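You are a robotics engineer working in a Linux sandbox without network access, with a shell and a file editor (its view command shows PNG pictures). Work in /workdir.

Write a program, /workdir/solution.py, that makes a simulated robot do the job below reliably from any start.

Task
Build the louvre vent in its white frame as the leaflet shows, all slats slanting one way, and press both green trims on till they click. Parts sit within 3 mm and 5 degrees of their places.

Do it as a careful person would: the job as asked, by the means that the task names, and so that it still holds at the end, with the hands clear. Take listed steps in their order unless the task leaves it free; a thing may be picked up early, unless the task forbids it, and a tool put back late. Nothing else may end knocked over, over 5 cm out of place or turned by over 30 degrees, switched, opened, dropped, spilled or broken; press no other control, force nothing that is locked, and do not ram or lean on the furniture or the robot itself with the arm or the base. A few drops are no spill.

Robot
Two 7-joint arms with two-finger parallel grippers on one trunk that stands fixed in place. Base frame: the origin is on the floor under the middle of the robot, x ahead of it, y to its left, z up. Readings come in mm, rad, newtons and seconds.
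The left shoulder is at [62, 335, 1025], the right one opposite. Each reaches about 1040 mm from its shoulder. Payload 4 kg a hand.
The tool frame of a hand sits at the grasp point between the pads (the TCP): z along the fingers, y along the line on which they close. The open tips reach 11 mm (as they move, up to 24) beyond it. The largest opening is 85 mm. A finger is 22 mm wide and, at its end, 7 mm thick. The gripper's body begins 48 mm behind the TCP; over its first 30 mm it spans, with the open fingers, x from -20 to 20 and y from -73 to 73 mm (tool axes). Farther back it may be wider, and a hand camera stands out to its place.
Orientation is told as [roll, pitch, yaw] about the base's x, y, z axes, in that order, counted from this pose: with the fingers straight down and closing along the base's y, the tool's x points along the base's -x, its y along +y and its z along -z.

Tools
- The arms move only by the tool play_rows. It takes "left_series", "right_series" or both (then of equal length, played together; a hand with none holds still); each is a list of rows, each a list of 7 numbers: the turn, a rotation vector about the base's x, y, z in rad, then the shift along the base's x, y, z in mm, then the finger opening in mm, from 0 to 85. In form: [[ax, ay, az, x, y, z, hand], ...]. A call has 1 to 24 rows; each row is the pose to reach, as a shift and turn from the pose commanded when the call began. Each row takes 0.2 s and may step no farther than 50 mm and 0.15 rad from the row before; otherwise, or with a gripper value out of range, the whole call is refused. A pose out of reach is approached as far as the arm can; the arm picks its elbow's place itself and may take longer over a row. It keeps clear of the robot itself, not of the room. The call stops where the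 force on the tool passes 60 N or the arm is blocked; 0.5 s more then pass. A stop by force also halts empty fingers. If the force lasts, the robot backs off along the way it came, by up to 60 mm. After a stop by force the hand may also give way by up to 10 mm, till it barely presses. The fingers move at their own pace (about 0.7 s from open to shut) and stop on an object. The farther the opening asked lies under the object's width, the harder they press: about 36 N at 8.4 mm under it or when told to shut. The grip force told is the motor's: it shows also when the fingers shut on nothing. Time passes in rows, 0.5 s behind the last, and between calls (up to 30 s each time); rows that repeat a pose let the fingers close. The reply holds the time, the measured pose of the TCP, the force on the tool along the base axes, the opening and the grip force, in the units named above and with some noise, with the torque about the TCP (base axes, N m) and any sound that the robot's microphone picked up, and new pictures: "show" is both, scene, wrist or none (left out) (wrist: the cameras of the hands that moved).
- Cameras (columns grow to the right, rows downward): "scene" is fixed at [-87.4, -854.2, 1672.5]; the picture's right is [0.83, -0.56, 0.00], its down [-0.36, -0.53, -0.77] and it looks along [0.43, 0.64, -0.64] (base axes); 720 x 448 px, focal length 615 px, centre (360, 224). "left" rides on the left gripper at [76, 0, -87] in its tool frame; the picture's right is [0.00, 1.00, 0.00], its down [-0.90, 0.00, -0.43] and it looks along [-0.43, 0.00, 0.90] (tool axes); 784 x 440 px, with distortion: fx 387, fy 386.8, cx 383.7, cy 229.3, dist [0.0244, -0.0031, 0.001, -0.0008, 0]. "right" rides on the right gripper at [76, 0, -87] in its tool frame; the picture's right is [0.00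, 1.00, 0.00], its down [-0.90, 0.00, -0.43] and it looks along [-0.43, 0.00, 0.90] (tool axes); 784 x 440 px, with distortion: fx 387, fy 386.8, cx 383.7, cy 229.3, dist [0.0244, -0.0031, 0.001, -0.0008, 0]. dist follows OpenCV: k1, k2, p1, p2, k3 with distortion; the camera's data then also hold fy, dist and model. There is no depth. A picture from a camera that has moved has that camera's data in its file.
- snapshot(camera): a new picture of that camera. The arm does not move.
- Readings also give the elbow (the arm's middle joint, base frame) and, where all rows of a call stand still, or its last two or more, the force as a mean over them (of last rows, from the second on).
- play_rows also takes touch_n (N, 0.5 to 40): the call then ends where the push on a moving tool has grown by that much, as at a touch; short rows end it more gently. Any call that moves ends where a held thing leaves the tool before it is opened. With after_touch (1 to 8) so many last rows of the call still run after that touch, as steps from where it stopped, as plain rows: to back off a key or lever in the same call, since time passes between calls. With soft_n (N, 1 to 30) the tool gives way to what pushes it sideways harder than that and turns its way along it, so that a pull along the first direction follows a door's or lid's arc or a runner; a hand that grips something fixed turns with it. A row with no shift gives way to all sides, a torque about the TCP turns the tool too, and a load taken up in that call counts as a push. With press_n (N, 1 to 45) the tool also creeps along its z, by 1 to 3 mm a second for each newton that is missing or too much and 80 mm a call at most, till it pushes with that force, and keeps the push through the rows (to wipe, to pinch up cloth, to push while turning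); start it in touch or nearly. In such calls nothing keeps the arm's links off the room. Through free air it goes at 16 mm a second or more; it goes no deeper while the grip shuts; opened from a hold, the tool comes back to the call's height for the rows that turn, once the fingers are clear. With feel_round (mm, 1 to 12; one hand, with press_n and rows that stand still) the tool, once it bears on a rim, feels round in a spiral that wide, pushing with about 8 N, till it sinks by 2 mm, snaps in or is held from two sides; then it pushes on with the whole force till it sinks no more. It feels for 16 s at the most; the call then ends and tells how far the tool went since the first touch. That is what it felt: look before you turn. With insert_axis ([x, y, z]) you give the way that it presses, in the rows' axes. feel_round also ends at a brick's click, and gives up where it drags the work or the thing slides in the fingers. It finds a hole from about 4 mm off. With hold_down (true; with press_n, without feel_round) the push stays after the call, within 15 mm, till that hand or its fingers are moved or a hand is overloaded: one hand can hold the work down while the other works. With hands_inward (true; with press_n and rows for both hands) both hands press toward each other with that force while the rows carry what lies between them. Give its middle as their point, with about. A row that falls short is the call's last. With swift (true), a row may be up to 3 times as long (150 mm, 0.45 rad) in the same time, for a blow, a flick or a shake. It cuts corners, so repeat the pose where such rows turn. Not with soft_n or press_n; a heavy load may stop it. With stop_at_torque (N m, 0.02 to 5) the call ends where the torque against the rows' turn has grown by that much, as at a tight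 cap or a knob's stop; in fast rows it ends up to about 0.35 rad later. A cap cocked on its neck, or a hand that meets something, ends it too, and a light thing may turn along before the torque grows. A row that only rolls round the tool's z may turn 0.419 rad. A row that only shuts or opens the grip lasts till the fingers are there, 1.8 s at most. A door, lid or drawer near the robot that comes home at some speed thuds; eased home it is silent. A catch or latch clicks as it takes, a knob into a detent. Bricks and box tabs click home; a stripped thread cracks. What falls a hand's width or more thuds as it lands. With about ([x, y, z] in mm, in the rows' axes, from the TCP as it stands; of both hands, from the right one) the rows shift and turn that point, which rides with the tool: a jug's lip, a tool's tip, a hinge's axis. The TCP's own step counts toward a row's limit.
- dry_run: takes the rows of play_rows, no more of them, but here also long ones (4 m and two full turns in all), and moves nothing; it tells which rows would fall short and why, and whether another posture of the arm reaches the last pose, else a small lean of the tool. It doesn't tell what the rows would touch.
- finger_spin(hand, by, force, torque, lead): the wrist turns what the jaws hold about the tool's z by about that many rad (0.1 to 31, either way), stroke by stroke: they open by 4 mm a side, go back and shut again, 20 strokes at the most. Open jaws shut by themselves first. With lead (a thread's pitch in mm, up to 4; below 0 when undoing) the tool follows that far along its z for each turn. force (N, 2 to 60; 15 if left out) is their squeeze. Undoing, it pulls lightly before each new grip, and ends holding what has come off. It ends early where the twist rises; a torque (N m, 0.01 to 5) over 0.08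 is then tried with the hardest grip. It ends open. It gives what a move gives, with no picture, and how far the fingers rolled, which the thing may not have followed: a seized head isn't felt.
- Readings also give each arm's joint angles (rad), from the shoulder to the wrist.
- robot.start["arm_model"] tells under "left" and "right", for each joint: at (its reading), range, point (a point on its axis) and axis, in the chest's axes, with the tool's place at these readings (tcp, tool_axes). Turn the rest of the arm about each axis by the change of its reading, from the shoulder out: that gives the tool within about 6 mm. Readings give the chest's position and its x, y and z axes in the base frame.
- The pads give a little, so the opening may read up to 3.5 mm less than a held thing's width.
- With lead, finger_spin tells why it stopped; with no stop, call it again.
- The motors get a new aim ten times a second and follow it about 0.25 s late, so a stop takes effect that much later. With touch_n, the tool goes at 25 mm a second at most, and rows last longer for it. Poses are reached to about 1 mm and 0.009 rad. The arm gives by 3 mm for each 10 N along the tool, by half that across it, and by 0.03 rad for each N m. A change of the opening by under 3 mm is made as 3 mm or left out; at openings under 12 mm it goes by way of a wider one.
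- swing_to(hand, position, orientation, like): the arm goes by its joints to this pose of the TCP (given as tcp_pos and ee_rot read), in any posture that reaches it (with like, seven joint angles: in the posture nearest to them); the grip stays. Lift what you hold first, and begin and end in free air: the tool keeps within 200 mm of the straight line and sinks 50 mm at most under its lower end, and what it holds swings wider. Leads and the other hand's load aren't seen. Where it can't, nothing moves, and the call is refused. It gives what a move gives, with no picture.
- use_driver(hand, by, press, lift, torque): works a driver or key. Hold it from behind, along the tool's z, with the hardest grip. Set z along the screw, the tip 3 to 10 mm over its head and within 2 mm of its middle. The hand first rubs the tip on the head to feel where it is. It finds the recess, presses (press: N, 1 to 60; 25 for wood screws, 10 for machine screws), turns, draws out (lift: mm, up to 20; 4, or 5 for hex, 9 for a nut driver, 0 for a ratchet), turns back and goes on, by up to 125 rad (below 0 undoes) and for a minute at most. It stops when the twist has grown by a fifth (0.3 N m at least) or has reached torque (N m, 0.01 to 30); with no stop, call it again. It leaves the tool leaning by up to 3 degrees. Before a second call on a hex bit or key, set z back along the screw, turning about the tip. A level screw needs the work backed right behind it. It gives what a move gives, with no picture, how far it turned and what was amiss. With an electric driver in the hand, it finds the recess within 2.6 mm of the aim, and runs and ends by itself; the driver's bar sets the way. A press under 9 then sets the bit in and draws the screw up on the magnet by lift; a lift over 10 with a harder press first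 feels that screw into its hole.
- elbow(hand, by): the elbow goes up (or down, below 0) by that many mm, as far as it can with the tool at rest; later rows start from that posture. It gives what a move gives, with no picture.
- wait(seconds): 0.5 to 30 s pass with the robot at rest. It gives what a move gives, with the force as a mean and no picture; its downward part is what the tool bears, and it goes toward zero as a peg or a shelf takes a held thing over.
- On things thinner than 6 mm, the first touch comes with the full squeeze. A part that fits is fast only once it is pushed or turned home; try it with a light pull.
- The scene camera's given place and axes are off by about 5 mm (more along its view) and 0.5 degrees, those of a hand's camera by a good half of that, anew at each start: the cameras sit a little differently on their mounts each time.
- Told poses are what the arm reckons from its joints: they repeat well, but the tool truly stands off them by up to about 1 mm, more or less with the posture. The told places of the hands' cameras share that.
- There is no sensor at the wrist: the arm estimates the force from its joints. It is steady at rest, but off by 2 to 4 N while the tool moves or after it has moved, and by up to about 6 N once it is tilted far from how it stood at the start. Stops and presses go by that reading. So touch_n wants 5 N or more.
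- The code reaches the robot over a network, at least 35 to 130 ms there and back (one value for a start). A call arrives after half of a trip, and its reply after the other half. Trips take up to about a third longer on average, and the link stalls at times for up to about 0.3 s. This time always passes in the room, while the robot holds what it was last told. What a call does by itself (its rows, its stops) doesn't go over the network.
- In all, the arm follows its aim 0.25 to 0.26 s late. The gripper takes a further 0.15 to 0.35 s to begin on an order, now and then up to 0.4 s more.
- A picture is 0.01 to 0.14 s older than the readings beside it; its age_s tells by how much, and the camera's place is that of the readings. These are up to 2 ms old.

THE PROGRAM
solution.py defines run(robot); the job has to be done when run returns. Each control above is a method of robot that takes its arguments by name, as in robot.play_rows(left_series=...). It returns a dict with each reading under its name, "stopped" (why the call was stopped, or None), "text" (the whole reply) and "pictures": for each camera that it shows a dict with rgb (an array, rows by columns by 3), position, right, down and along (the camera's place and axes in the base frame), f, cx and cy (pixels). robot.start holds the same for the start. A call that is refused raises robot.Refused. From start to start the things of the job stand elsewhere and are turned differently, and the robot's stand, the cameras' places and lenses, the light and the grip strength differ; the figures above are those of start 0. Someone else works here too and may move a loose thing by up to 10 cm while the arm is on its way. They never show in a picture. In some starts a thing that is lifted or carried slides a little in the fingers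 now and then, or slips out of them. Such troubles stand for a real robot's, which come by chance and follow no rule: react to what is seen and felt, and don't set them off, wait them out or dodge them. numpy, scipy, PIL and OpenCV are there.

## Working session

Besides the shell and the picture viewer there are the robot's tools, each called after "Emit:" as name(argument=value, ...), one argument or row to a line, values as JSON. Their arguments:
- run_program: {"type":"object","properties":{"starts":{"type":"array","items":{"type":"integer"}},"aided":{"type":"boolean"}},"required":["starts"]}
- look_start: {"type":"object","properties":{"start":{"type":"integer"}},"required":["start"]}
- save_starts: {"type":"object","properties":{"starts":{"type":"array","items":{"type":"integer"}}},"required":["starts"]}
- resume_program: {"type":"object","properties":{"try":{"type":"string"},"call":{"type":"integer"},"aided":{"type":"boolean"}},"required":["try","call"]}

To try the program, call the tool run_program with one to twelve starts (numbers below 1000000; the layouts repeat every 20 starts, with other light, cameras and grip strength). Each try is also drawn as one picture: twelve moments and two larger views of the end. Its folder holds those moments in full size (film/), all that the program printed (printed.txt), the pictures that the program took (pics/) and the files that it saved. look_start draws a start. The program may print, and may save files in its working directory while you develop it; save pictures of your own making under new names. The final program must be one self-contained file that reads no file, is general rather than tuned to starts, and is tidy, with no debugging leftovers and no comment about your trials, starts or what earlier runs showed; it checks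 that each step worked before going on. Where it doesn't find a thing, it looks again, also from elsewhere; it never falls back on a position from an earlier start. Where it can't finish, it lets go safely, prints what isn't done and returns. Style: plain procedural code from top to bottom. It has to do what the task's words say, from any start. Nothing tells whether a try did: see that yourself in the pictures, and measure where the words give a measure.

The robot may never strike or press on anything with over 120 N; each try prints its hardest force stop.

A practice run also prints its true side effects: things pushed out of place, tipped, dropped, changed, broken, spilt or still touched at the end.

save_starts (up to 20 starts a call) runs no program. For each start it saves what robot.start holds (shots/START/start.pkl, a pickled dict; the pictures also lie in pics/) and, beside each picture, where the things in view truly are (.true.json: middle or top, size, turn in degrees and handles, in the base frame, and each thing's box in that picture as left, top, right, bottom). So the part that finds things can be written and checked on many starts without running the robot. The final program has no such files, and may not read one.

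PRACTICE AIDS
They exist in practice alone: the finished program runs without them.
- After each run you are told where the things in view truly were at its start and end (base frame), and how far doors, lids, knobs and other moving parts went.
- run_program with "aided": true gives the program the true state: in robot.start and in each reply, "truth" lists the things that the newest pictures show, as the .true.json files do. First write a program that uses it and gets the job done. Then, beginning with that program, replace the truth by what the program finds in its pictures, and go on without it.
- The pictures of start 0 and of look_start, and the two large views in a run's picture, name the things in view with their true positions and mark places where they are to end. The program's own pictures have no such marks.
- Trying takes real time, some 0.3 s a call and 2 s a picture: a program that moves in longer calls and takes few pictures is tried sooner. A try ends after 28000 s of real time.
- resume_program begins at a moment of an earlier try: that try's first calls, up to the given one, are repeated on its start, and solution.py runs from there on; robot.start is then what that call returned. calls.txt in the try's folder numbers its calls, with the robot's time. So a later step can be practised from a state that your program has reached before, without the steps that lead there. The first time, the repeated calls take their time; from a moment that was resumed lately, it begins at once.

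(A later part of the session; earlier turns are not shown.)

Emit:
run_program(
  starts=[32,33,34,35,36,37,38,39,40,41,46,47],
)

```text
start 32: the program ran to its end; ended at 623 s after 324 calls; force stops 0; side effects: none; picture: runs/025_start32/film.png
truly, at the start (base frame, mm): insect screen middle [606.0, 236.0, 749.0], turned 2.0 degrees; slat holder middle [418.0, -83.0, 762.0], turned -94.0 degrees; slat holder middle [494.0, -89.0, 762.0], turned -92.0 degrees; louvre slat middle [449.0, -382.0, 769.0], turned 0.0 degrees; louvre slat middle [483.0, -382.0, 769.0], turned 0.0 degrees; louvre slat middle [517.0, -382.0, 769.0], turned 0.0 degrees; louvre slat middle [551.0, -382.0, 769.0], turned 0.0 degrees; louvre slat middle [585.0, -382.0, 769.0], turned 0.0 degrees; louvre slat middle [619.0, -382.0, 769.0], turned 0.0 degrees; louvre slat middle [653.0, -382.0, 769.0], turned 0.0 degrees; louvre slat middle [687.0, -382.0, 769.0], turned 0.0 degrees; cover trim middle [573.0, 123.0, 746.0], turned -2.0 degrees; cover trim middle [577.0, -284.0, 746.0], turned -1.0 degrees; louvre frame middle [608.0, -80.0, 775.0], turned -90.0 degrees
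truly, at the end (base frame, mm): insect screen middle [609.0, -80.0, 752.0], turned 90.0 degrees; slat holder middle [554.0, -80.0, 765.0], turned -90.0 degrees; slat holder middle [664.0, -80.0, 765.0], turned -90.0 degrees; louvre slat middle [608.0, 32.0, 782.0], turned 90.0 degrees; louvre slat middle [608.0, 0.0, 782.0], turned 90.0 degrees; louvre slat middle [609.0, -32.0, 782.0], turned 90.0 degrees; louvre slat middle [609.0, -64.0, 782.0], turned 90.0 degrees; louvre slat middle [609.0, -96.0, 782.0], turned 90.0 degrees; louvre slat middle [609.0, -128.0, 782.0], turned 90.0 degrees; louvre slat middle [609.0, -160.0, 782.0], turned 90.0 degrees; louvre slat middle [608.0, -192.0, 782.0], turned 90.0 degrees; cover trim middle [554.0, -80.0, 809.0], turned -90.0 degrees; cover trim middle [663.0, -81.0, 809.0], turned -90.0 degrees; louvre frame middle [608.0, -80.0, 775.0], turned -90.0 degrees
The vent is built.

start 33: the program ran to its end; ended at 602 s after 327 calls; force stops 0; side effects: none; picture: runs/025_start33/film.png
truly, at the start (base frame, mm): insect screen middle [475.0, 287.0, 749.0], turned -7.0 degrees; slat holder middle [349.0, -39.0, 762.0], turned -82.0 degrees; slat holder middle [423.0, -24.0, 762.0], turned -91.0 degrees; louvre slat middle [399.0, -332.0, 769.0], turned 0.0 degrees; louvre slat middle [433.0, -332.0, 769.0], turned 0.0 degrees; louvre slat middle [467.0, -332.0, 769.0], turned 0.0 degrees; louvre slat middle [501.0, -332.0, 769.0], turned 0.0 degrees; louvre slat middle [535.0, -332.0, 769.0], turned 0.0 degrees; louvre slat middle [569.0, -332.0, 769.0], turned 0.0 degrees; louvre slat middle [603.0, -332.0, 769.0], turned 0.0 degrees; louvre slat middle [637.0, -332.0, 769.0], turned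 0.0 degrees; cover trim middle [565.0, 174.0, 746.0], turned -6.0 degrees; cover trim middle [490.0, -242.0, 746.0], turned 0.0 degrees; louvre frame middle [558.0, -30.0, 775.0], turned -90.0 degrees
truly, at the end (base frame, mm): insect screen middle [558.0, -30.0, 752.0], turned -90.0 degrees; slat holder middle [503.0, -29.0, 765.0], turned -90.0 degrees; slat holder middle [613.0, -28.0, 765.0], turned -90.0 degrees; louvre slat middle [558.0, 82.0, 782.0], turned 90.0 degrees; louvre slat middle [558.0, 50.0, 782.0], turned 90.0 degrees; louvre slat middle [558.0, 18.0, 782.0], turned 90.0 degrees; louvre slat middle [558.0, -14.0, 782.0], turned 90.0 degrees; louvre slat middle [557.0, -46.0, 782.0], turned 90.0 degrees; louvre slat middle [558.0, -78.0, 782.0], turned 90.0 degrees; louvre slat middle [559.0, -110.0, 782.0], turned 90.0 degrees; louvre slat middle [559.0, -142.0, 782.0], turned 90.0 degrees; cover trim middle [612.0, -29.0, 809.0], turned 90.0 degrees; cover trim middle [503.0, -30.0, 809.0], turned -90.0 degrees; louvre frame middle [558.0, -30.0, 775.0], turned -90.0 degrees
The vent is built.

start 34: the program ran to its end; ended at 616 s after 323 calls; force stops 0; side effects: none; picture: runs/025_start34/film.png
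truly, at the start (base frame, mm): insect screen middle [488.0, 413.0, 749.0], turned 3.0 degrees; slat holder middle [316.0, 131.0, 762.0], turned -92.0 degrees; slat holder middle [403.0, 153.0, 762.0], turned -91.0 degrees; louvre slat middle [349.0, -182.0, 769.0], turned 0.0 degrees; louvre slat middle [383.0, -182.0, 769.0], turned 0.0 degrees; louvre slat middle [417.0, -182.0, 769.0], turned 0.0 degrees; louvre slat middle [451.0, -182.0, 769.0], turned 0.0 degrees; louvre slat middle [485.0, -182.0, 769.0], turned 0.0 degrees; louvre slat middle [519.0, -182.0, 769.0], turned 0.0 degrees; louvre slat middle [553.0, -182.0, 769.0], turned 0.0 degrees; louvre slat middle [587.0, -182.0, 769.0], turned 0.0 degrees; cover trim middle [469.0, 332.0, 746.0], turned -1.0 degrees; cover trim middle [516.0, -73.0, 746.0], turned -2.0 degrees; louvre frame middle [508.0, 120.0, 775.0], turned -90.0 degrees; louvre leaflet middle [788.0, 205.0, 873.0], turned -93.0 degrees
truly, at the end (base frame, mm): insect screen middle [509.0, 120.0, 752.0], turned 90.0 degrees; slat holder middle [453.0, 120.0, 765.0], turned -90.0 degrees; slat holder middle [564.0, 121.0, 765.0], turned -90.0 degrees; louvre slat middle [509.0, 232.0, 782.0], turned 90.0 degrees; louvre slat middle [508.0, 200.0, 782.0], turned 90.0 degrees; louvre slat middle [509.0, 168.0, 782.0], turned 90.0 degrees; louvre slat middle [509.0, 136.0, 782.0], turned 90.0 degrees; louvre slat middle [509.0, 104.0, 782.0], turned 90.0 degrees; louvre slat middle [509.0, 72.0, 782.0], turned 90.0 degrees; louvre slat middle [509.0, 40.0, 782.0], turned 90.0 degrees; louvre slat middle [509.0, 8.0, 782.0], turned 90.0 degrees; cover trim middle [454.0, 120.0, 809.0], turned 90.0 degrees; cover trim middle [563.0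, 120.0, 809.0], turned 90.0 degrees; louvre leaflet middle [788.0, 205.0, 873.0], turned -93.0 degrees; louvre frame middle [509.0, 120.0, 775.0], turned -90.0 degrees
The vent is built.

start 35: the program ran to its end; ended at 817 s after 409 calls; force stops 0; side effects: none; picture: runs/025_start35/film.png
truly, at the start (base frame, mm): insect screen middle [484.0, 335.0, 749.0], turned -172.0 degrees; slat holder middle [329.0, 100.0, 762.0], turned -94.0 degrees; slat holder middle [447.0, -1.0, 762.0], turned -90.0 degrees; louvre slat middle [399.0, -282.0, 769.0], turned 0.0 degrees; louvre slat middle [433.0, -282.0, 769.0], turned 0.0 degrees; louvre slat middle [467.0, -282.0, 769.0], turned 0.0 degrees; louvre slat middle [501.0, -282.0, 769.0], turned 0.0 degrees; louvre slat middle [535.0, -282.0, 769.0], turned 0.0 degrees; louvre slat middle [569.0, -282.0, 769.0], turned 0.0 degrees; louvre slat middle [603.0, -282.0, 769.0], turned 0.0 degrees; louvre slat middle [637.0, -282.0, 769.0], turned 0.0 degrees; cover trim middle [534.0, 225.0, 746.0], turned 0.0 degrees; cover trim middle [539.0, -175.0, 746.0], turned 0.0 degrees; louvre frame middle [558.0, 20.0, 775.0], turned -90.0 degrees
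truly, at the end (base frame, mm): insect screen middle [559.0, 19.0, 752.0], turned -90.0 degrees; slat holder middle [504.0, 20.0, 765.0], turned -90.0 degrees; slat holder middle [614.0, 21.0, 765.0], turned -90.0 degrees; louvre slat middle [559.0, 132.0, 782.0], turned 90.0 degrees; louvre slat middle [559.0, 100.0, 782.0], turned 90.0 degrees; louvre slat middle [559.0, 68.0, 782.0], turned 90.0 degrees; louvre slat middle [559.0, 36.0, 782.0], turned 90.0 degrees; louvre slat middle [559.0, 4.0, 782.0], turned 90.0 degrees; louvre slat middle [559.0, -28.0, 782.0], turned 90.0 degrees; louvre slat middle [559.0, -60.0, 782.0], turned 90.0 degrees; louvre slat middle [559.0, -92.0, 782.0], turned 90.0 degrees; cover trim middle [504.0, 20.0, 808.0], turned -90.0 degrees; cover trim middle [613.0, 20.0, 809.0], turned -90.0 degrees
Not done: trim near

start 36: the program ran to its end; ended at 669 s after 348 calls; force stops 0; side effects: none; picture: runs/025_start36/film.png
truly, at the start (base frame, mm): insect screen middle [566.0, 213.0, 749.0], turned -2.0 degrees; slat holder middle [487.0, -66.0, 762.0], turned -86.0 degrees; slat holder middle [547.0, -50.0, 762.0], turned -87.0 degrees; louvre slat middle [499.0, -382.0, 769.0], turned 0.0 degrees; louvre slat middle [533.0, -382.0, 769.0], turned 0.0 degrees; louvre slat middle [567.0, -382.0, 769.0], turned 0.0 degrees; louvre slat middle [601.0, -382.0, 769.0], turned 0.0 degrees; louvre slat middle [635.0, -382.0, 769.0], turned 0.0 degrees; louvre slat middle [669.0, -382.0, 769.0], turned 0.0 degrees; louvre slat middle [703.0, -382.0, 769.0], turned 0.0 degrees; louvre slat middle [737.0, -382.0, 769.0], turned 0.0 degrees; cover trim middle [607.0, 132.0, 746.0], turned 2.0 degrees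; cover trim middle [597.0, -283.0, 746.0], turned 2.0 degrees; louvre frame middle [658.0, -80.0, 775.0], turned -90.0 degrees
truly, at the end (base frame, mm): insect screen middle [659.0, -79.0, 752.0], turned 90.0 degrees; slat holder middle [604.0, -79.0, 765.0], turned -90.0 degrees; slat holder middle [714.0, -78.0, 765.0], turned -90.0 degrees; louvre slat middle [660.0, 33.0, 782.0], turned 90.0 degrees; louvre slat middle [660.0, 1.0, 782.0], turned 90.0 degrees; louvre slat middle [659.0, -31.0, 782.0], turned 90.0 degrees; louvre slat middle [660.0, -63.0, 782.0], turned 90.0 degrees; louvre slat middle [659.0, -95.0, 782.0], turned 90.0 degrees; louvre slat middle [659.0, -127.0, 782.0], turned 90.0 degrees; louvre slat middle [659.0, -159.0, 782.0], turned 90.0 degrees; louvre slat middle [659.0, -191.0, 782.0], turned 90.0 degrees; cover trim middle [604.0, -79.0, 809.0], turned 90.0 degrees; cover trim middle [713.0, -79.0, 809.0], turned -90.0 degrees; louvre frame middle [659.0, -79.0, 775.0], turned -90.0 degrees
The vent is built.

start 37: the program ran to its end; ended at 641 s after 326 calls; force stops 0; side effects: none; picture: runs/025_start37/film.png
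truly, at the start (base frame, mm): insect screen middle [473.0, 371.0, 749.0], turned -2.0 degrees; slat holder middle [260.0, 80.0, 762.0], turned -78.0 degrees; slat holder middle [348.0, 53.0, 762.0], turned -91.0 degrees; louvre slat middle [299.0, -232.0, 769.0], turned 0.0 degrees; louvre slat middle [333.0, -232.0, 769.0], turned 0.0 degrees; louvre slat middle [367.0, -232.0, 769.0], turned 0.0 degrees; louvre slat middle [401.0, -232.0, 769.0], turned 0.0 degrees; louvre slat middle [435.0, -232.0, 769.0], turned 0.0 degrees; louvre slat middle [469.0, -232.0, 769.0], turned 0.0 degrees; louvre slat middle [503.0, -232.0, 769.0], turned 0.0 degrees; louvre slat middle [537.0, -232.0, 769.0], turned 0.0 degrees; cover trim middle [380.0, 279.0, 746.0], turned 3.0 degrees; cover trim middle [481.0, -132.0, 746.0], turned -177.0 degrees; louvre frame middle [458.0, 70.0, 775.0], turned -90.0 degrees; louvre leaflet middle [777.0, 117.0, 873.0], turned -88.0 degrees
truly, at the end (base frame, mm): insect screen middle [459.0, 69.0, 752.0], turned 90.0 degrees; slat holder middle [405.0, 70.0, 765.0], turned -90.0 degrees; slat holder middle [514.0, 70.0, 765.0], turned -90.0 degrees; louvre slat middle [459.0, 181.0, 782.0], turned 90.0 degrees; louvre slat middle [459.0, 149.0, 782.0], turned 90.0 degrees; louvre slat middle [458.0, 117.0, 782.0], turned 90.0 degrees; louvre slat middle [459.0, 85.0, 782.0], turned 90.0 degrees; louvre slat middle [459.0, 53.0, 782.0], turned 90.0 degrees; louvre slat middle [459.0, 21.0, 782.0], turned 90.0 degrees; louvre slat middle [459.0, -11.0, 782.0], turned 90.0 degrees; louvre slat middle [459.0, -43.0, 782.0], turned 90.0 degrees; cover trim middle [404.0, 69.0, 809.0], turned -90.0 degrees; cover trim middle [513.0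, 69.0, 809.0], turned -90.0 degrees; louvre leaflet middle [777.0, 117.0, 873.0], turned -88.0 degrees; louvre frame middle [459.0, 69.0, 775.0], turned -90.0 degrees
The vent is built.

start 38: the program ran to its end; ended at 607 s after 328 calls; force stops 0; side effects: none; picture: runs/025_start38/film.png
truly, at the start (base frame, mm): insect screen middle [537.0, 339.0, 749.0], turned -11.0 degrees; slat holder middle [401.0, 16.0, 762.0], turned -88.0 degrees; slat holder middle [322.0, 22.0, 762.0], turned 91.0 degrees; louvre slat middle [399.0, -282.0, 769.0], turned 0.0 degrees; louvre slat middle [433.0, -282.0, 769.0], turned 0.0 degrees; louvre slat middle [467.0, -282.0, 769.0], turned 0.0 degrees; louvre slat middle [501.0, -282.0, 769.0], turned 0.0 degrees; louvre slat middle [535.0, -282.0, 769.0], turned 0.0 degrees; louvre slat middle [569.0, -282.0, 769.0], turned 0.0 degrees; louvre slat middle [603.0, -282.0, 769.0], turned 0.0 degrees; louvre slat middle [637.0, -282.0, 769.0], turned 0.0 degrees; cover trim middle [475.0, 223.0, 746.0], turned -3.0 degrees; cover trim middle [519.0, -186.0, 746.0], turned 1.0 degrees; louvre frame middle [558.0, 20.0, 775.0], turned -90.0 degrees; louvre leaflet middle [833.0, 8.0, 873.0], turned -102.0 degrees
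truly, at the end (base frame, mm): insect screen middle [558.0, 20.0, 752.0], turned 90.0 degrees; slat holder middle [614.0, 21.0, 765.0], turned -90.0 degrees; slat holder middle [503.0, 21.0, 765.0], turned -90.0 degrees; louvre slat middle [558.0, 132.0, 782.0], turned 90.0 degrees; louvre slat middle [558.0, 100.0, 782.0], turned 90.0 degrees; louvre slat middle [558.0, 68.0, 782.0], turned 90.0 degrees; louvre slat middle [559.0, 36.0, 782.0], turned 90.0 degrees; louvre slat middle [558.0, 4.0, 782.0], turned 90.0 degrees; louvre slat middle [559.0, -28.0, 782.0], turned 90.0 degrees; louvre slat middle [559.0, -60.0, 782.0], turned 90.0 degrees; louvre slat middle [558.0, -92.0, 782.0], turned 90.0 degrees; cover trim middle [504.0, 20.0, 809.0], turned 90.0 degrees; cover trim middle [613.0, 20.0, 809.0], turned -90.0 degrees
The vent is built.

start 39: the program ran to its end; ended at 620 s after 326 calls; force stops 0; side effects: none; picture: runs/025_start39/film.png
truly, at the start (base frame, mm): insect screen middle [487.0, 221.0, 749.0], turned -8.0 degrees; slat holder middle [399.0, -113.0, 762.0], turned 91.0 degrees; slat holder middle [449.0, -78.0, 762.0], turned -91.0 degrees; louvre slat middle [399.0, -382.0, 769.0], turned 0.0 degrees; louvre slat middle [433.0, -382.0, 769.0], turned 0.0 degrees; louvre slat middle [467.0, -382.0, 769.0], turned 0.0 degrees; louvre slat middle [501.0, -382.0, 769.0], turned 0.0 degrees; louvre slat middle [535.0, -382.0, 769.0], turned 0.0 degrees; louvre slat middle [569.0, -382.0, 769.0], turned 0.0 degrees; louvre slat middle [603.0, -382.0, 769.0], turned 0.0 degrees; louvre slat middle [637.0, -382.0, 769.0], turned 0.0 degrees; cover trim middle [516.0, 119.0, 746.0], turned 4.0 degrees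; cover trim middle [518.0, -282.0, 746.0], turned 0.0 degrees; louvre frame middle [558.0, -80.0, 775.0], turned -90.0 degrees; louvre leaflet middle [829.0, -115.0, 873.0], turned -98.0 degrees
truly, at the end (base frame, mm): insect screen middle [559.0, -80.0, 752.0], turned -90.0 degrees; slat holder middle [504.0, -79.0, 765.0], turned -90.0 degrees; slat holder middle [614.0, -79.0, 765.0], turned -90.0 degrees; louvre slat middle [559.0, 32.0, 782.0], turned 90.0 degrees; louvre slat middle [560.0, 0.0, 782.0], turned 90.0 degrees; louvre slat middle [560.0, -32.0, 782.0], turned 90.0 degrees; louvre slat middle [559.0, -64.0, 782.0], turned 90.0 degrees; louvre slat middle [560.0, -96.0, 782.0], turned 90.0 degrees; louvre slat middle [560.0, -128.0, 782.0], turned 90.0 degrees; louvre slat middle [559.0, -160.0, 782.0], turned 90.0 degrees; louvre slat middle [559.0, -192.0, 782.0], turned 90.0 degrees; cover trim middle [613.0, -80.0, 809.0], turned -90.0 degrees; cover trim middle [504.0, -79.0, 809.0], turned -90.0 degrees; louvre frame middle [559.0, -80.0, 775.0], turned -90.0 degrees; louvre leaflet middle [829.0, -115.0, 873.0], turned -98.0 degrees
The vent is built.

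start 40: the program ran to its end; ended at 961 s after 388 calls; force stops 0; side effects: lv slat6 on the floor; picture: runs/025_start40/film.png
truly, at the start (base frame, mm): insect screen middle [484.0, 321.0, 749.0], turned 13.0 degrees; slat holder middle [345.0, 2.0, 762.0], turned -86.0 degrees; slat holder middle [421.0, 49.0, 762.0], turned -94.0 degrees; louvre slat middle [399.0, -282.0, 769.0], turned 0.0 degrees; louvre slat middle [433.0, -282.0, 769.0], turned 0.0 degrees; louvre slat middle [467.0, -282.0, 769.0], turned 0.0 degrees; louvre slat middle [501.0, -282.0, 769.0], turned 0.0 degrees; louvre slat middle [535.0, -282.0, 769.0], turned 0.0 degrees; louvre slat middle [569.0, -282.0, 769.0], turned 0.0 degrees; louvre slat middle [603.0, -282.0, 769.0], turned 0.0 degrees; louvre slat middle [637.0, -282.0, 769.0], turned 0.0 degrees; cover trim middle [518.0, 222.0, 746.0], turned 0.0 degrees; cover trim middle [493.0, -177.0, 746.0], turned 0.0 degrees; louvre frame middle [558.0, 20.0, 775.0], turned -90.0 degrees
truly, at the end (base frame, mm): insect screen middle [559.0, 20.0, 752.0], turned 90.0 degrees; slat holder middle [504.0, 21.0, 765.0], turned -90.0 degrees; slat holder middle [614.0, 21.0, 765.0], turned -90.0 degrees; louvre slat middle [558.0, 132.0, 782.0], turned 90.0 degrees; louvre slat middle [559.0, 100.0, 782.0], turned 90.0 degrees; louvre slat middle [559.0, 68.0, 782.0], turned 90.0 degrees; louvre slat middle [559.0, 36.0, 782.0], turned 90.0 degrees; louvre slat middle [559.0, 4.0, 782.0], turned 90.0 degrees; louvre slat middle [559.0, -28.0, 782.0], turned 90.0 degrees; louvre slat middle [638.0, -282.0, 769.0], turned 0.0 degrees; cover trim middle [518.0, 222.0, 746.0], turned 0.0 degrees; cover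 trim middle [493.0, -177.0, 746.0], turned 0.0 degrees
Not done: slat 7, slat 8, trim far, trim near

start 41: the program ran to its end; ended at 841 s after 392 calls; force stops 0; side effects: none; picture: runs/025_start41/film.png
truly, at the start (base frame, mm): insect screen middle [630.0, 431.0, 749.0], turned 10.0 degrees; slat holder middle [483.0, 116.0, 762.0], turned -91.0 degrees; slat holder middle [395.0, 111.0, 762.0], turned 102.0 degrees; louvre slat middle [449.0, -182.0, 769.0], turned 0.0 degrees; louvre slat middle [483.0, -182.0, 769.0], turned 0.0 degrees; louvre slat middle [517.0, -182.0, 769.0], turned 0.0 degrees; louvre slat middle [551.0, -182.0, 769.0], turned 0.0 degrees; louvre slat middle [585.0, -182.0, 769.0], turned 0.0 degrees; louvre slat middle [619.0, -182.0, 769.0], turned 0.0 degrees; louvre slat middle [653.0, -182.0, 769.0], turned 0.0 degrees; louvre slat middle [687.0, -182.0, 769.0], turned 0.0 degrees; cover trim middle [546.0, 320.0, 746.0], turned -3.0 degrees; cover trim middle [561.0, -76.0, 746.0], turned -2.0 degrees; louvre frame middle [608.0, 120.0, 775.0], turned -90.0 degrees
truly, at the end (base frame, mm): insect screen middle [608.0, 119.0, 752.0], turned 90.0 degrees; slat holder middle [663.0, 121.0, 765.0], turned -90.0 degrees; slat holder middle [553.0, 120.0, 765.0], turned -89.0 degrees; louvre slat middle [609.0, 232.0, 782.0], turned 90.0 degrees; louvre slat middle [609.0, 200.0, 782.0], turned 90.0 degrees; louvre slat middle [608.0, 168.0, 782.0], turned 90.0 degrees; louvre slat middle [609.0, 136.0, 782.0], turned 90.0 degrees; louvre slat middle [609.0, 104.0, 782.0], turned 90.0 degrees; louvre slat middle [609.0, 72.0, 782.0], turned 90.0 degrees; louvre slat middle [609.0, 40.0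, 782.0], turned 90.0 degrees; louvre slat middle [609.0, 8.0, 782.0], turned 90.0 degrees; cover trim middle [553.0, 120.0, 809.0], turned 90.0 degrees; cover trim middle [662.0, 120.0, 809.0], turned 90.0 degrees; louvre frame middle [608.0, 120.0, 775.0], turned -90.0 degrees
The vent is built.

start 46: the program ran to its end; ended at 647 s after 331 calls; force stops 0; side effects: none; picture: runs/025_start46/film.png
truly, at the start (base frame, mm): insect screen middle [520.0, 294.0, 749.0], turned 0.0 degrees; slat holder middle [288.0, -52.0, 762.0], turned -96.0 degrees; slat holder middle [358.0, 7.0, 762.0], turned -97.0 degrees; louvre slat middle [349.0, -332.0, 769.0], turned 0.0 degrees; louvre slat middle [383.0, -332.0, 769.0], turned 0.0 degrees; louvre slat middle [417.0, -332.0, 769.0], turned 0.0 degrees; louvre slat middle [451.0, -332.0, 769.0], turned 0.0 degrees; louvre slat middle [485.0, -332.0, 769.0], turned 0.0 degrees; louvre slat middle [519.0, -332.0, 769.0], turned 0.0 degrees; louvre slat middle [553.0, -332.0, 769.0], turned 0.0 degrees; louvre slat middle [587.0, -332.0, 769.0], turned 0.0 degrees; cover trim middle [500.0, 184.0, 746.0], turned 3.0 degrees; cover trim middle [440.0, -230.0, 746.0], turned -1.0 degrees; louvre frame middle [508.0, -30.0, 775.0], turned -90.0 degrees
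truly, at the end (base frame, mm): insect screen middle [508.0, -31.0, 752.0], turned -90.0 degrees; slat holder middle [453.0, -29.0, 765.0], turned -90.0 degrees; slat holder middle [563.0, -29.0, 765.0], turned -90.0 degrees; louvre slat middle [508.0, 82.0, 782.0], turned 90.0 degrees; louvre slat middle [509.0, 50.0, 782.0], turned 90.0 degrees; louvre slat middle [508.0, 18.0, 782.0], turned 90.0 degrees; louvre slat middle [508.0, -14.0, 782.0], turned 90.0 degrees; louvre slat middle [508.0, -46.0, 782.0], turned 90.0 degrees; louvre slat middle [508.0, -78.0, 782.0], turned 90.0 degrees; louvre slat middle [508.0, -110.0, 782.0], turned 90.0 degrees; louvre slat middle [508.0, -142.0, 782.0], turned 90.0 degrees; cover trim middle [562.0, -30.0, 809.0], turned -90.0 degrees; cover trim middle [453.0, -30.0, 809.0], turned 90.0 degrees; louvre leaflet middle [762.0, -128.0, 873.0], turned -95.0 degrees; louvre frame middle [508.0, -30.0, 775.0], turned -90.0 degrees
The vent is built.

start 47: the program ran to its end; ended at 611 s after 325 calls; force stops 0; side effects: none; picture: runs/025_start47/film.png
truly, at the start (base frame, mm): insect screen middle [610.0, 326.0, 749.0], turned -1.0 degrees; slat holder middle [428.0, 55.0, 762.0], turned -92.0 degrees; slat holder middle [482.0, -5.0, 762.0], turned -91.0 degrees; louvre slat middle [449.0, -282.0, 769.0], turned 0.0 degrees; louvre slat middle [483.0, -282.0, 769.0], turned 0.0 degrees; louvre slat middle [517.0, -282.0, 769.0], turned 0.0 degrees; louvre slat middle [551.0, -282.0, 769.0], turned 0.0 degrees; louvre slat middle [585.0, -282.0, 769.0], turned 0.0 degrees; louvre slat middle [619.0, -282.0, 769.0], turned 0.0 degrees; louvre slat middle [653.0, -282.0, 769.0], turned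 0.0 degrees; louvre slat middle [687.0, -282.0, 769.0], turned 0.0 degrees; cover trim middle [552.0, 240.0, 746.0], turned 1.0 degrees; cover trim middle [521.0, -188.0, 746.0], turned 1.0 degrees; louvre frame middle [608.0, 20.0, 775.0], turned -90.0 degrees; louvre leaflet middle [891.0, -11.0, 873.0], turned -100.0 degrees
truly, at the end (base frame, mm): insect screen middle [608.0, 20.0, 752.0], turned 90.0 degrees; slat holder middle [553.0, 21.0, 765.0], turned -90.0 degrees; slat holder middle [664.0, 21.0, 765.0], turned -90.0 degrees; louvre slat middle [610.0, 132.0, 782.0], turned 90.0 degrees; louvre slat middle [610.0, 100.0, 782.0], turned 90.0 degrees; louvre slat middle [609.0, 68.0, 782.0], turned 90.0 degrees; louvre slat middle [610.0, 36.0, 782.0], turned 90.0 degrees; louvre slat middle [609.0, 4.0, 782.0], turned 90.0 degrees; louvre slat middle [609.0, -28.0, 782.0], turned 90.0 degrees; louvre slat middle [610.0, -60.0, 782.0], turned 90.0 degrees; louvre slat middle [609.0, -92.0, 782.0], turned 90.0 degrees; cover trim middle [663.0, 20.0, 809.0], turned 90.0 degrees; cover trim middle [554.0, 20.0, 809.0], turned 90.0 degrees
The vent is built.
```

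```bash
cd /workdir; dev/ev 025; dev/lg 025_start35 "STEP trim far" | head -70
```

```text
== 025_start32 The vent is built. 
[68 152] INWARD 64.42
== 025_start33 The vent is built. 
[72 159] INWARD 83.78
== 025_start34 The vent is built. 
[69 158] INWARD 67.33
== 025_start35 Not done: trim near 
[274 511] LOST trim [ -21.47 -195.21 73.76 0.01 0.04 -90.12]
[284 528] FOUND trim 0.97 [ -19.55 -195.96 -0.07 -0.77 0.68 89.23] up [-0.02 -0. 1. ]
[324 614] LOST trim [-23.8 204.81 90.76 -0.06 -0.24 -89.88]
[334 632] FOUND trim 0.96 [-24.79 178.7 0.79 -0.86 -0.89 -88.98] up [0.02 0. 1. ]
[344 666] LOST trim [-24.47 179.12 77.26 -0.83 -1.1 -89.05]
[354 684] FOUND trim 0.97 [-26.89 178.18 0.91 -0.72 -0.72 -89.89] up [ 0.02 -0. 1. ]
[364 715] LOST trim [-26.93 177.79 60.67 -0.65 -0.8 -89.95]
[374 732] FOUND trim 0.97 [-26.75 177.47 0.97 -0.66 -0.79 -90.11] up [0.02 0. 1. ]
== 025_start36 The vent is built. 
[68 151] INWARD 46.64
[253 476] LOST slat [ 79.91 -300.68 92.2 1.08 -6.37 22.3 ]
[264 494] FOUND slat 0.82 [ 79.34 -302.35 23.7 -0.65 -0.79 10.88] up [ 0.01 -0.01 1. ]
== 025_start37 The vent is built. 
[70 163] INWARD 72.29
== 025_start38 The vent is built. 
[45 114] INWARD 32.45
[72 160] INWARD 110.65
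== 025_start39 The vent is built. 
[71 160] INWARD 34.47
== 025_start40 Not done: slat 7, slat 8, trim far, trim near 
[70 159] INWARD 87.66
[232 450] LOST slat [ 46.09 -301.45 92.51 0.19 -0.24 39.28]
[243 469] FOUND slat 0.88 [ 65.2 -294.2 23.57 6.92 -86.91 7.28] up [1. 0. 0.05]
[243 469] plan slat loose 0 None
[243 469] DRAG right [ 22.24 -138.22 0. ] -20.78
[258 532] not found slat 0.00 [ 156.51 -481.81 1.21 -1.59 90.8 0.57] up [-1. -0.01 -0.01]
[266 556] not found slat 0.00 [ 156.02 -481.67 0.78 -2.59 91.31 1.03] up [-1. -0.02 -0.02]
[274 578] not found slat 0.00 [ 156.32 -601.25 1.85 -1.53 89.72 1.7 ] up [-1. 0. 0.]
[282 601] not found slat 0.00 [ 127.59 -410.92 1.27 69.42 69.51 -69.1 ] up [-1. 0. -0.]
[290 626] not found slat 0.00 [-119.68 -422.46 2.13 69.68 69.76 -69.07] up [-1. -0. -0.01]
[298 648] not found slat 0.11 [ 388.07 -377.99 41.8 -6.71 -50.91 -3.01] up [ 0.78 -0.08 0.62]
[307 673] not found slat 0.42 [-261.86 36.82 -0.46 -0.53 14.08 0.06] up [-0.24 -0.01 0.97]
[316 710] not found slat 0.39 [-82.92 47.86 71.04 -10.01 75.13 -20.6 ] up [-0.91 -0.33 0.25]
[317 732] UNTWIST right [-0.635, 0.583, -1.07, 1.384, -2.641, -1.468, 1.159]
[326 766] not found slat 0.53 [ -6.3 113.93 22.45 52.18 -38.38 78.35] up [0.85 0.15 0.51]
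[334 796] not found slat 0.00 [-99.82 218.53 3.26 -10.21 -9.9 -90.07] up [ 0.22 -0. 0.98]
[343 822] not found slat 0.00 [ -22.36 -252.34 25.13 2.36 -1.22 -89.91] up [-0.01 0.04 1. ]
[352 848] not found slat 0.00 [-0.65 1.74 -0.31 -0.26 -0.98 -0.14] up [ 0.02 -0. 1. ]
[360 871] not found slat 0.00 [-301.36 312.26 2.5 0.3 92.12 0.03] up [-1. 0. -0.04]
[369 897] not found slat 0.00 [-330.2 -187.37 1.47 -1.29 89.85 -0.1 ] up [-1. -0.02 0. ]
[378 923] not found slat 0.00 [ 52.85 464.98 -0.36 1.38 90.59 1.17] up [-1. 0.03 -0.01]
[387 948] not found slat 0.00 [-123.74 -413.26 1.29 69.19 69.3 -69.03] up [-1. 0. -0.]
== 025_start41 The vent is built. 
[45 113] LOST holder [-125.25 -3.97 56.43 -0.02 -0.01 -1.44]
[55 129] FOUND holder 0.84 [-123. -4.36 0.15 -0.04 0.02 -1.68] up [-0. -0. 1.]
[89 222] INWARD 88.01
[91 224] LOST holder [-211.39 -10.44 10.44 -0.11 -0.09 -167.84]
[104 248] FOUND holder 0.92 [-213.35 -9.59 0.39 0.16 -0.08 -168. ] up [-0. 0. 1.]
[114 299] INWARD 87.79
[116 301] LOST holder [-137.46 -10.7 9.69 -0.09 -0.13 -167.82]
[128 324] FOUND holder 0.89 [-178.33 -10.17 -0.45 0.39 0.05 -167.94] up [-0. -0. 1.]
[137 372] INWARD 52.93
== 025_start46 The vent is built. 
[46 115] INWARD 24.99
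[73 165] INWARD 95.16
== 025_start47 The vent is built. 
[69 147] INWARD 55.61
[262 492] STEP trim far
[262 492]   plan trim loose 1 (np.float64(2.6), 'right', 0, array([  0.  ,   0.  ,   0.  ,  12.  ,  11.77,   9.5 , 179.85]))
[267 501]   near look trim loose 1 0.99 [ 0.16 -1.64 -0.83  0.02  0.   -0.07]
[270 505]   still there 0.99 0.96 [ 0.19  0.   -0.38  0.05  0.01 -0.02]
[271 506]   at grip [-0.49  0.08  0.46 -0.03 -0.09  0.09] [-0.8, -0.1, 0.1]
[272 507]   still there 0.85 0.95 [-0.18  0.   -0.3   0.06 -0.01  0.02]
[273 509]   gap 20.80 34.00 [-1.1, -0.4, 0.3]
[273 509]   way out [np.int64(0), np.int64(5), np.int64(10), np.int64(1255), np.int64(20), np.int64(25)]
[274 511]    reply play_rows ['stopped in row 6 (right hand): the held thing left the tool; the commanded pose is now the measured one']
[274 511]   LOST trim [ -21.47 -195.21   73.76    0.01    0.04  -90.12]
[284 528]     bred [0.9  0.89 0.88 0.88 0.88 0.86]
[284 528]     fallen trim 0.97 0.00 0.93 False True [ -19.57 -195.92   -0.1    -0.68    0.58   89.23]
[284 528]     fallen trim 0.97 0.00 0.93 False True [ -19.57 -195.93   -0.1    -0.75    0.64   89.23]
[284 528]     fallen trim 0.97 0.00 0.93 False True [ -19.55 -195.96   -0.07   -0.77    0.68   89.23]
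[284 528]     fallen trim 0.97 0.00 0.93 False True [ -19.58 -195.92   -0.1    -0.69    0.58   89.23]
[284 528]   FOUND trim 0.97 [ -19.55 -195.96   -0.07   -0.77    0.68   89.23] up [-0.02 -0.    1.  ]
[284 528]   plan trim loose 1 (np.float64(2.6), 'right', 0, array([  0.  ,   0.  ,   0.  ,  12.  ,  11.53,   9.5 , 179.25]))
[287 552]   near look trim loose 1 1.00 [-0.26  0.66 -1.03 -0.04 -0.   -0.04]
[290 556]   still there 1.00 0.96 [-0.18 -0.   -0.38 -0.04 -0.01 -0.02]
[291 558]   at grip [-0.19 -0.3   0.19 -0.28  0.06 -0.08] [1.3, -1.0, 2.2]
[292 559]   still there 0.88 0.95 [-0.11  0.   -0.5  -0.01 -0.01 -0.02]
[293 561]   gap 20.80 34.00 [1.1, -0.5, 1.9]
[293 561]   way out [np.int64(0), np.int64(5), np.int64(785), np.int64(15), np.int64(20), np.int64(25)]
[299 571]   held trim 0.70 0.74 0.76 [-0.19 -1.3   0.65  0.38 -0.12  0.08] [-0.26 -0.25 -0.04  0.02 -0.12 -0.08] [0.21 0.74 0.74]
[299 571]   slid [-1.73 -0.56  0.61 -0.24  0.4   0.  ]
[300 573]   before [-0.18 -0.27  9.81 -0.11  0.05 -0.23] [0.7, -1.8, -1.3]
[302 579]   after [-0.11 -0.19 -0.39  0.06  0.33 -0.12] [1.8, 0.7, 3.4]
[304 581]   seated trim 0.94 [ 0.15 -0.09 -0.16 -0.08 -0.1   0.07] [0.81 0.97 0.9 ]
[308 586]   seated trim 0.91 [ 0.36 -0.4  -0.54 -0.1   0.17  0.1 ] [0.7  0.98 0.84]
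[312 594]    reply play_rows ['heard: snap', "stopped in row 13 (right hand): TOUCH"]
[312 594]   press 30 True [0.71 0.7  0.19] [0.9, 1.5, 0.1]
[313 595] cpu 60.17 real 553.71
[313 595] STEP trim near
[313 595]   plan trim loose 0 (np.float64(2.7), 'left', 0, array([  0.  ,   0.  ,   0.  ,  12.  ,  12.12,   9.5 , 180.11]))
[317 604]   near look trim loose 0 0.95 [-0.06 -0.67 -1.11  0.07  0.    0.05]
[320 608]   still there 0.86 0.96 [-0.06  0.   -0.39  0.2  -0.01  0.01]
[321 610]   at grip [-0.09 -0.1   0.06  0.08 -0.17  0.14] [-0.5, -1.7, -1.1]
[322 610]   still there 0.76 0.95 [-0.28 -0.    0.4   0.11 -0.01 -0.03]
[323 612]   gap 20.80 34.20 [-0.8, -1.5, -1.3]
[323 612]   way out [np.int64(0), np.int64(5), np.int64(10), np.int64(15), np.int64(20), np.int64(25)]
[324 614]    reply play_rows ['stopped in row 7 (left hand): the held thing left the tool; the commanded pose is now the measured one']
[324 614]   LOST trim [-23.8  204.81  90.76  -0.06  -0.24 -89.88]
[334 632]     bred [0.9  0.9  0.9  0.9  0.89 0.88]
[334 632]     fallen trim 0.23 0.00 0.00 False False [-41.06 206.98   6.08  -1.9   -2.95 -88.61]
[334 632]     fallen trim 0.96 0.00 0.99 False True [-24.79 178.7    0.8   -0.89  -0.93 -88.98]
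[334 632]     fallen trim 0.96 0.00 0.99 False True [-24.79 178.7    0.79  -0.86  -0.89 -88.98]
[334 632]   FOUND trim 0.96 [-24.79 178.7    0.79  -0.86  -0.89 -88.98] up [0.02 0.   1.  ]
[334 632]   plan trim loose 0 (np.float64(6.0), 'left', 0, array([-66.67,   0.  ,   0.  ,  12.  ,  12.32,   9.5 , 181.03]))
[337 656]   near look trim loose 0 0.96 [ 0.29 -0.11 -0.8   0.09  0.   -0.08]
[340 660]   still there 0.89 0.96 [-0.26 -0.44  0.2  -0.12  0.01  0.07]
[341 662]   at grip [-0.22 -0.65 -0.05 -0.09  0.01  0.13] [-0.7, 0.3, -0.4]
[342 663]   still there 0.76 0.96 [ 0.28 -0.   -0.06  0.02  0.01 -0.05]
[343 665]   gap 21.30 33.90 [-0.8, 0.4, -0.2]
[343 665]   way out [np.int64(0), np.int64(5), np.int64(16972), np.int64(15), np.int64(20), np.int64(25)]
[344 666]    reply play_rows ['stopped in row 6 (left hand): the held thing left the tool; the commanded pose is now the measured one']
[344 666]   LOST trim [-24.47 179.12  77.26  -0.83  -1.1  -89.05]
[354 684]     bred [0.91 0.91 0.91 0.9  0.9  0.9 ]
[354 684]     fallen trim 0.97 0.00 0.99 False True [-26.9  178.17   0.91  -0.76  -0.78 -89.88]
[354 684]     fallen trim 0.97 0.00 0.99 False True [-26.89 178.18   0.91  -0.72  -0.72 -89.89]
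[354 684]     fallen trim 0.97 0.00 0.99 False True [-26.89 178.17   0.91  -0.76  -0.76 -89.89]
[354 684]   FOUND trim 0.97 [-26.89 178.18   0.91  -0.72  -0.72 -89.89] up [ 0.02 -0.    1.  ]
[354 684]   plan trim loose 0 (np.float64(6.0), 'left', 0, array([-66.67,   0.  ,   0.  ,  12.  ,  12.53,   9.5 , 180.13]))
[357 706]   near look trim loose 0 0.94 [ 0.36 -0.04 -0.84  0.09 -0.   -0.06]
[360 709]   still there 0.86 0.96 [-0.24 -0.34 -0.04 -0.05 -0.   -0.02]
[361 711]   at grip [-0.3  -0.2  -0.35 -0.11  0.19 -0.04] [-1.0, 0.3, -1.2]
[362 712]   still there 0.68 0.96 [ 0.15  0.   -0.03  0.07  0.01  0.02]
[363 714]   gap 20.80 33.10 [-1.2, 0.3, -1.3]
[363 714]   way out [np.int64(0), np.int64(5), np.int64(19248), np.int64(15), np.int64(20), np.int64(25)]
[364 715]    reply play_rows ['stopped in row 5 (left hand): the held thing left the tool; the commanded pose is now the measured one']
[364 715]   LOST trim [-26.93 177.79  60.67  -0.65  -0.8  -89.95]
```

```bash
cd /workdir && dev/lg 025_start35 "^.374 732.   FOUND" | head -70; echo; dev/lg 025_start41 "STEP holder far" "anchor\|refine\|fallen" | head -90
```

```text
[374 732]   FOUND trim 0.97 [-26.75 177.47   0.97  -0.66  -0.79 -90.11] up [0.02 0.   1.  ]
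[374 732]   plan trim loose 0 (np.float64(6.1), 'left', 0, array([-66.67,   0.  ,   0.  ,  12.  ,  12.48,   9.5 , 179.91]))
[377 756]   near look trim loose 0 0.94 [ 0.71  0.21 -0.71  0.08  0.   -0.22]
[380 760]   still there 0.87 0.96 [-0.51 -0.39  0.13 -0.09 -0.02  0.1 ]
[381 762]   at grip [ 0.24  0.09  0.36  0.    0.07 -0.12] [-0.5, 0.5, -1.0]
[382 763]   still there 0.81 0.95 [-0.09  0.    0.61 -0.02  0.   -0.  ]
[383 764]   gap 20.80 34.30 [-0.1, 0.6, -0.4]
[383 764]   way out [np.int64(0), np.int64(5), np.int64(20141), np.int64(15), np.int64(20), np.int64(25)]
[389 775]   held trim 0.70 0.70 0.86 [ 0.2   0.22  0.6  -0.05  0.07 -0.17] [ 0.18 -0.25 -0.15 -0.07  0.09 -0.02] [0.19 0.72 0.73]
[389 775]   slid [-0.03 -0.23  0.59 -0.17  0.12 -0.19]
[390 777]   before [ 0.4   0.4  10.04  0.16  0.05 -0.02] [-0.1, -0.1, -2.0]
[392 783]   after [ 0.2   0.3  -1.16  0.16  0.05 -0.02] [-0.8, -1.1, -0.9]
[394 784]   seated trim 0.81 [ 0.2   0.36 -0.22  0.09  0.05  0.01] [0.81 0.74 0.83]
[398 789]   seated trim 0.86 [ 0.2   0.29 -0.5   0.16  0.04  0.06] [0.82 0.87 0.84]
[403 803]    reply play_rows ["stopped in row 13 (left hand): TOUCH"]
[403 803]   press 30 False [ 0.71  0.23 -1.21] [0.0, -0.6, 0.5]
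[405 808]    reply play_rows ["stopped in row 16 (left hand): TOUCH"]
[405 808]   press 40 False [ 0.31 -0.17 -1.21] [-1.2, 0.1, 2.4]
[407 812]    reply play_rows ["stopped in row 16 (left hand): TOUCH"]
[407 812]   press 40 False [ 0.11  0.23 -1.11] [-2.9, 0.2, 1.8]

[34 95] STEP holder far
[34 95]   plan holder loose 0 (np.float64(2.2), 'left', 0, array([  0.  ,   0.  ,   0.  ,  12.  ,  44.19,   9.5 , 268.47]))
[38 103]   near look holder loose 0 0.96 [ 0.01 -0.02 -0.36 -0.04  0.    0.06]
[41 107]   still there 0.84 0.97 [ 0.02 -0.19  0.04  0.02 -0.    0.03]
[42 109]   at grip [ 0.11 -0.15  0.22  0.07  0.02  0.07] [0.8, 0.0, 1.1]
[43 110]   still there 0.79 0.96 [ 0.03 -0.3   0.2   0.01 -0.01 -0.03]
[44 111]   gap 12.00 37.70 [0.5, 0.3, 1.0]
[44 111]   way out [np.int64(0), np.int64(5), np.int64(10), np.int64(15), np.int64(20), np.int64(65)]
[45 113]    reply play_rows ['stopped in row 5 (left hand): the held thing left the tool; the commanded pose is now the measured one']
[45 113]   LOST holder [-125.25   -3.97   56.43   -0.02   -0.01   -1.44]
[55 129]     bred [0.9  0.9  0.89 0.89 0.88 0.85]
[55 129]   FOUND holder 0.84 [-123.     -4.36    0.15   -0.04    0.02   -1.68] up [-0. -0.  1.]
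[55 129]   plan holder loose 0 (np.float64(2.2), 'left', 0, array([  0.  ,   0.  ,   0.  ,  12.  ,  44.14,   9.5 , 268.3 ]))
[57 162]   near look holder loose 0 0.95 [-0.05  0.02 -0.35  0.04  0.    0.07]
[60 166]   still there 0.86 0.96 [ 0.19 -0.47 -0.03 -0.03  0.04 -0.03]
[61 168]   at grip [-0.09 -0.09  0.29 -0.03 -0.    0.12] [0.5, 0.0, 0.4]
[62 169]   still there 0.76 0.96 [-0.04 -0.35  0.21 -0.09 -0.02  0.  ]
[63 171]   gap 12.00 38.00 [0.7, -0.4, 0.1]
[63 171]   way out [np.int64(0), np.int64(5), np.int64(10), np.int64(15), np.int64(20), np.int64(65)]
[69 181]   held holder 0.70 0.72 0.93 [-0.09 -0.27  0.24  0.05  0.01  0.07] [-0.12  0.05  0.03  0.02 -0.02  0.05] [0.15 0.48 0.29]
[69 181]   slid [ 0.21  0.47  0.59 -0.06  0.01  0.01]
[70 185]   before [-0.7  -0.6  36.6  -0.12  0.28  0.14] [1.4, 0.1, -0.8]
[72 193]   after [ 0.51 -0.39  0.09 -0.01 -0.12  0.14] [0.2, 0.3, 2.9]
[74 194]   seated holder 0.71 [-0.03 -0.4   0.04 -0.15 -0.04  0.11] [0.61 0.54 0.87]
[78 201]   seated holder 0.78 [-0.03 -0.45  0.19 -0.08 -0.29  0.08] [0.69 0.65 0.9 ]
[78 201] cpu 92.34 real 252.67
[78 201] STEP holder near
[78 201]   plan holder loose 1 (np.float64(2.4), 'left', 0, array([  0.  ,   0.  ,   0.  ,  12.  ,  43.6 ,   9.5 , 102.13]))
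[83 214]   near look holder loose 1 1.00 [ 0.09  0.65 -0.   -0.01  0.    0.02]
[86 218]   still there 0.93 0.97 [-0.1  -0.03 -0.12 -0.05 -0.02 -0.04]
[87 220]   at grip [ 0.02 -0.03 -0.48 -0.04  0.12  0.18] [0.4, 0.1, 0.4]
[88 221]   still there 0.83 0.96 [ 0.05 -0.21  0.05 -0.09  0.01  0.03]
[89 222]   gap 12.00 38.00 [-0.6, -1.7, -0.4]
[89 222]   way out [np.int64(0), np.int64(5), np.int64(10), np.int64(15), np.int64(111), np.int64(25)]
[89 222]   INWARD 88.01
[91 224]    reply play_rows ['stopped in row 1 (left hand): the held thing left the tool; the commanded pose is now the measured one']
[91 224]   LOST holder [-211.39  -10.44   10.44   -0.11   -0.09 -167.84]
[104 248]     bred [1.   1.   1.   0.99 0.98 0.97]
[104 248]   FOUND holder 0.92 [-213.35   -9.59    0.39    0.16   -0.08 -168.  ] up [-0.  0.  1.]
[104 248]   plan holder loose 0 (np.float64(2.4), 'left', 0, array([  0.  ,   0.  ,   0.  ,  12.  ,  44.35,   9.5 , 101.98]))
[108 290]   near look holder loose 0 1.00 [-0.37  1.1  -0.41  0.02 -0.    0.13]
[111 294]   still there 0.97 0.97 [ 0.02 -0.03 -0.18 -0.1   0.   -0.03]
[112 296]   at grip [-0.58  0.02 -0.03  0.01 -0.08  0.03] [0.7, -0.6, -0.4]
[113 297]   still there 0.85 0.97 [ 0.01 -0.26 -0.1  -0.07 -0.    0.02]
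[114 299]   gap 12.00 38.10 [0.7, -0.4, -0.4]
[114 299]   way out [np.int64(0), np.int64(5), np.int64(10), np.int64(15), np.int64(116), np.int64(25)]
[114 299]   INWARD 87.79
[116 301]    reply play_rows ['stopped in row 7 (left hand): the held thing left the tool; the commanded pose is now the measured one']
[116 301]   LOST holder [-137.46  -10.7     9.69   -0.09   -0.13 -167.82]
[128 324]     bred [0.96 0.96 0.95 0.94 0.91 0.9 ]
[128 324]   FOUND holder 0.89 [-178.33  -10.17   -0.45    0.39    0.05 -167.94] up [-0. -0.  1.]
[128 324]   plan holder loose 0 (np.float64(3.1), 'left', 0, array([  0.  ,   0.  ,   0.  ,  12.  ,  43.46,   9.5 , 102.04]))
[131 363]   near look holder loose 0 0.99 [-0.16  0.75 -0.01 -0.04  0.   -0.06]
[134 367]   still there 0.94 0.97 [ 0.06  0.02  0.13 -0.11  0.01 -0.04]
[135 369]   at grip [ 0.15  0.55 -0.08  0.13  0.05 -0.1 ] [0.8, 0.4, -0.3]
[136 370]   still there 0.84 0.97 [-0.14 -0.5  -0.09 -0.12 -0.03  0.05]
[137 372]   gap 12.00 38.40 [0.4, -0.3, 0.1]
[137 372]   way out [np.int64(0), np.int64(5), np.int64(10), np.int64(15), np.int64(96), np.int64(25)]
[137 372]   INWARD 52.93
[146 389]   held holder 0.70 0.55 0.74 [-0.36 -0.07  0.8  -0.16 -0.33 -0.46] [-0.43 -0.    0.2   0.09 -0.1   0.07] [0.2  0.53 0.32]
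[146 389]   held holder 2.50 0.36 0.72 [-0.22 -8.45  4.55 -1.14 -0.17 -0.04] [-0.3   0.2  -0.08  0.01  0.01  0.08] [0.19 0.6  0.34]
[146 389]   held holder 7 0.56 0.73 [-0.35 -0.13  0.82 -0.2  -0.32 -0.45] [-0.43 -0.01  0.2   0.11 -0.1   0.07] [0.2  0.54 0.32]
[146 389]   slid [-0.07 -0.    0.91  0.49  0.07 -0.48]
[147 394]   before [ 0.27  0.47 36.35  0.28 -0.2  -0.07] [0.7, 1.4, -2.3]
[149 402]   after [ 1.09 -0.04  0.45 -0.12 -0.32  0.05] [1.4, -0.5, 2.4]
[151 403]   seated holder 0.76 [ 0.32  0.07  0.45 -0.11  0.15 -0.  ] [0.64 0.59 0.92]
[155 410]   seated holder 0.78 [-0.13  0.58  0.15 -0.01 -0.15  0.21] [0.66 0.68 0.89]
[155 410] cpu 165.21 real 459.29
[155 410] STEP slat 1
[155 410]   plan slat loose 0 (np.float64(2.4), 'right', 0, array([ 0.  ,  0.  ,  0.  , 12.  , 40.  , 16.  , 89.92]))
[159 417]   near look slat loose 0 0.91 [ 1.18 -0.01 -0.39 -0.02  0.06  0.06]
[162 421]   still there 0.65 0.98 [-0.12  0.14  0.2  -0.14  0.08  0.07]
[163 423]   at grip [0.57 0.53 0.15 0.2  0.09 0.03] [0.6, 0.8, 1.8]
[164 424]   still there 0.80 0.98 [-0.23  0.08  0.13 -0.07  0.53  0.08]
[165 425]   gap 2.90 32.40 [0.4, 0.9, 1.0]
[165 425]   way out [np.int64(0), np.int64(5), np.int64(586), np.int64(516), np.int64(20), np.int64(25)]
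[171 439]   held slat 0.70 0.76 0.81 [ 0.05 -0.17  1.33  0.01  0.08  0.04] [-0.03  0.01  0.06  0.   -0.02 -0.01] [0.24 0.18 0.11]
[171 439]   slid [ 0.17  0.4   0.6   0.11 -0.2  -0.22]
[172 442]   before [-0.95 -0.4  30.61 -0.12  0.12  0.07] [1.4, -1.2, 0.9]
[173 444]   after [ 0.4  -0.87  0.7  -0.04  0.12  0.09] [0.4, -4.5, 4.2]
[174 445]   seated slat 0.92 [-0.03 -0.4   0.74  0.03 -0.01  0.02] [0.92 0.92]
[177 449]   seated slat 0.95 [-0.03  0.03  0.35  0.08 -0.03  0.  ] [0.95 0.95]
[177 449] cpu 167.05 real 498.53
[177 449] STEP slat 2
[177 449]   plan slat loose 1 (np.float64(2.5), 'right', 0, array([ 0.  ,  0.  ,  0.  , 12.  , 40.  , 16.  , 89.92]))
[181 458]   near look slat loose 1 0.91 [ 1.07  0.43 -0.41 -0.02  0.04  0.02]
[184 461]   still there 0.67 0.97 [-0.1  -0.2   0.13 -0.08  0.21  0.03]
[185 463]   at grip [-0.14 -0.37  0.81 -0.27  0.08 -0.04] [1.1, 0.5, 1.0]
[186 464]   still there 0.82 0.97 [-0.21 -0.24  0.04 -0.04  0.14  0.02]
[187 466]   gap 2.90 32.80 [0.9, 0.7, 1.3]
```

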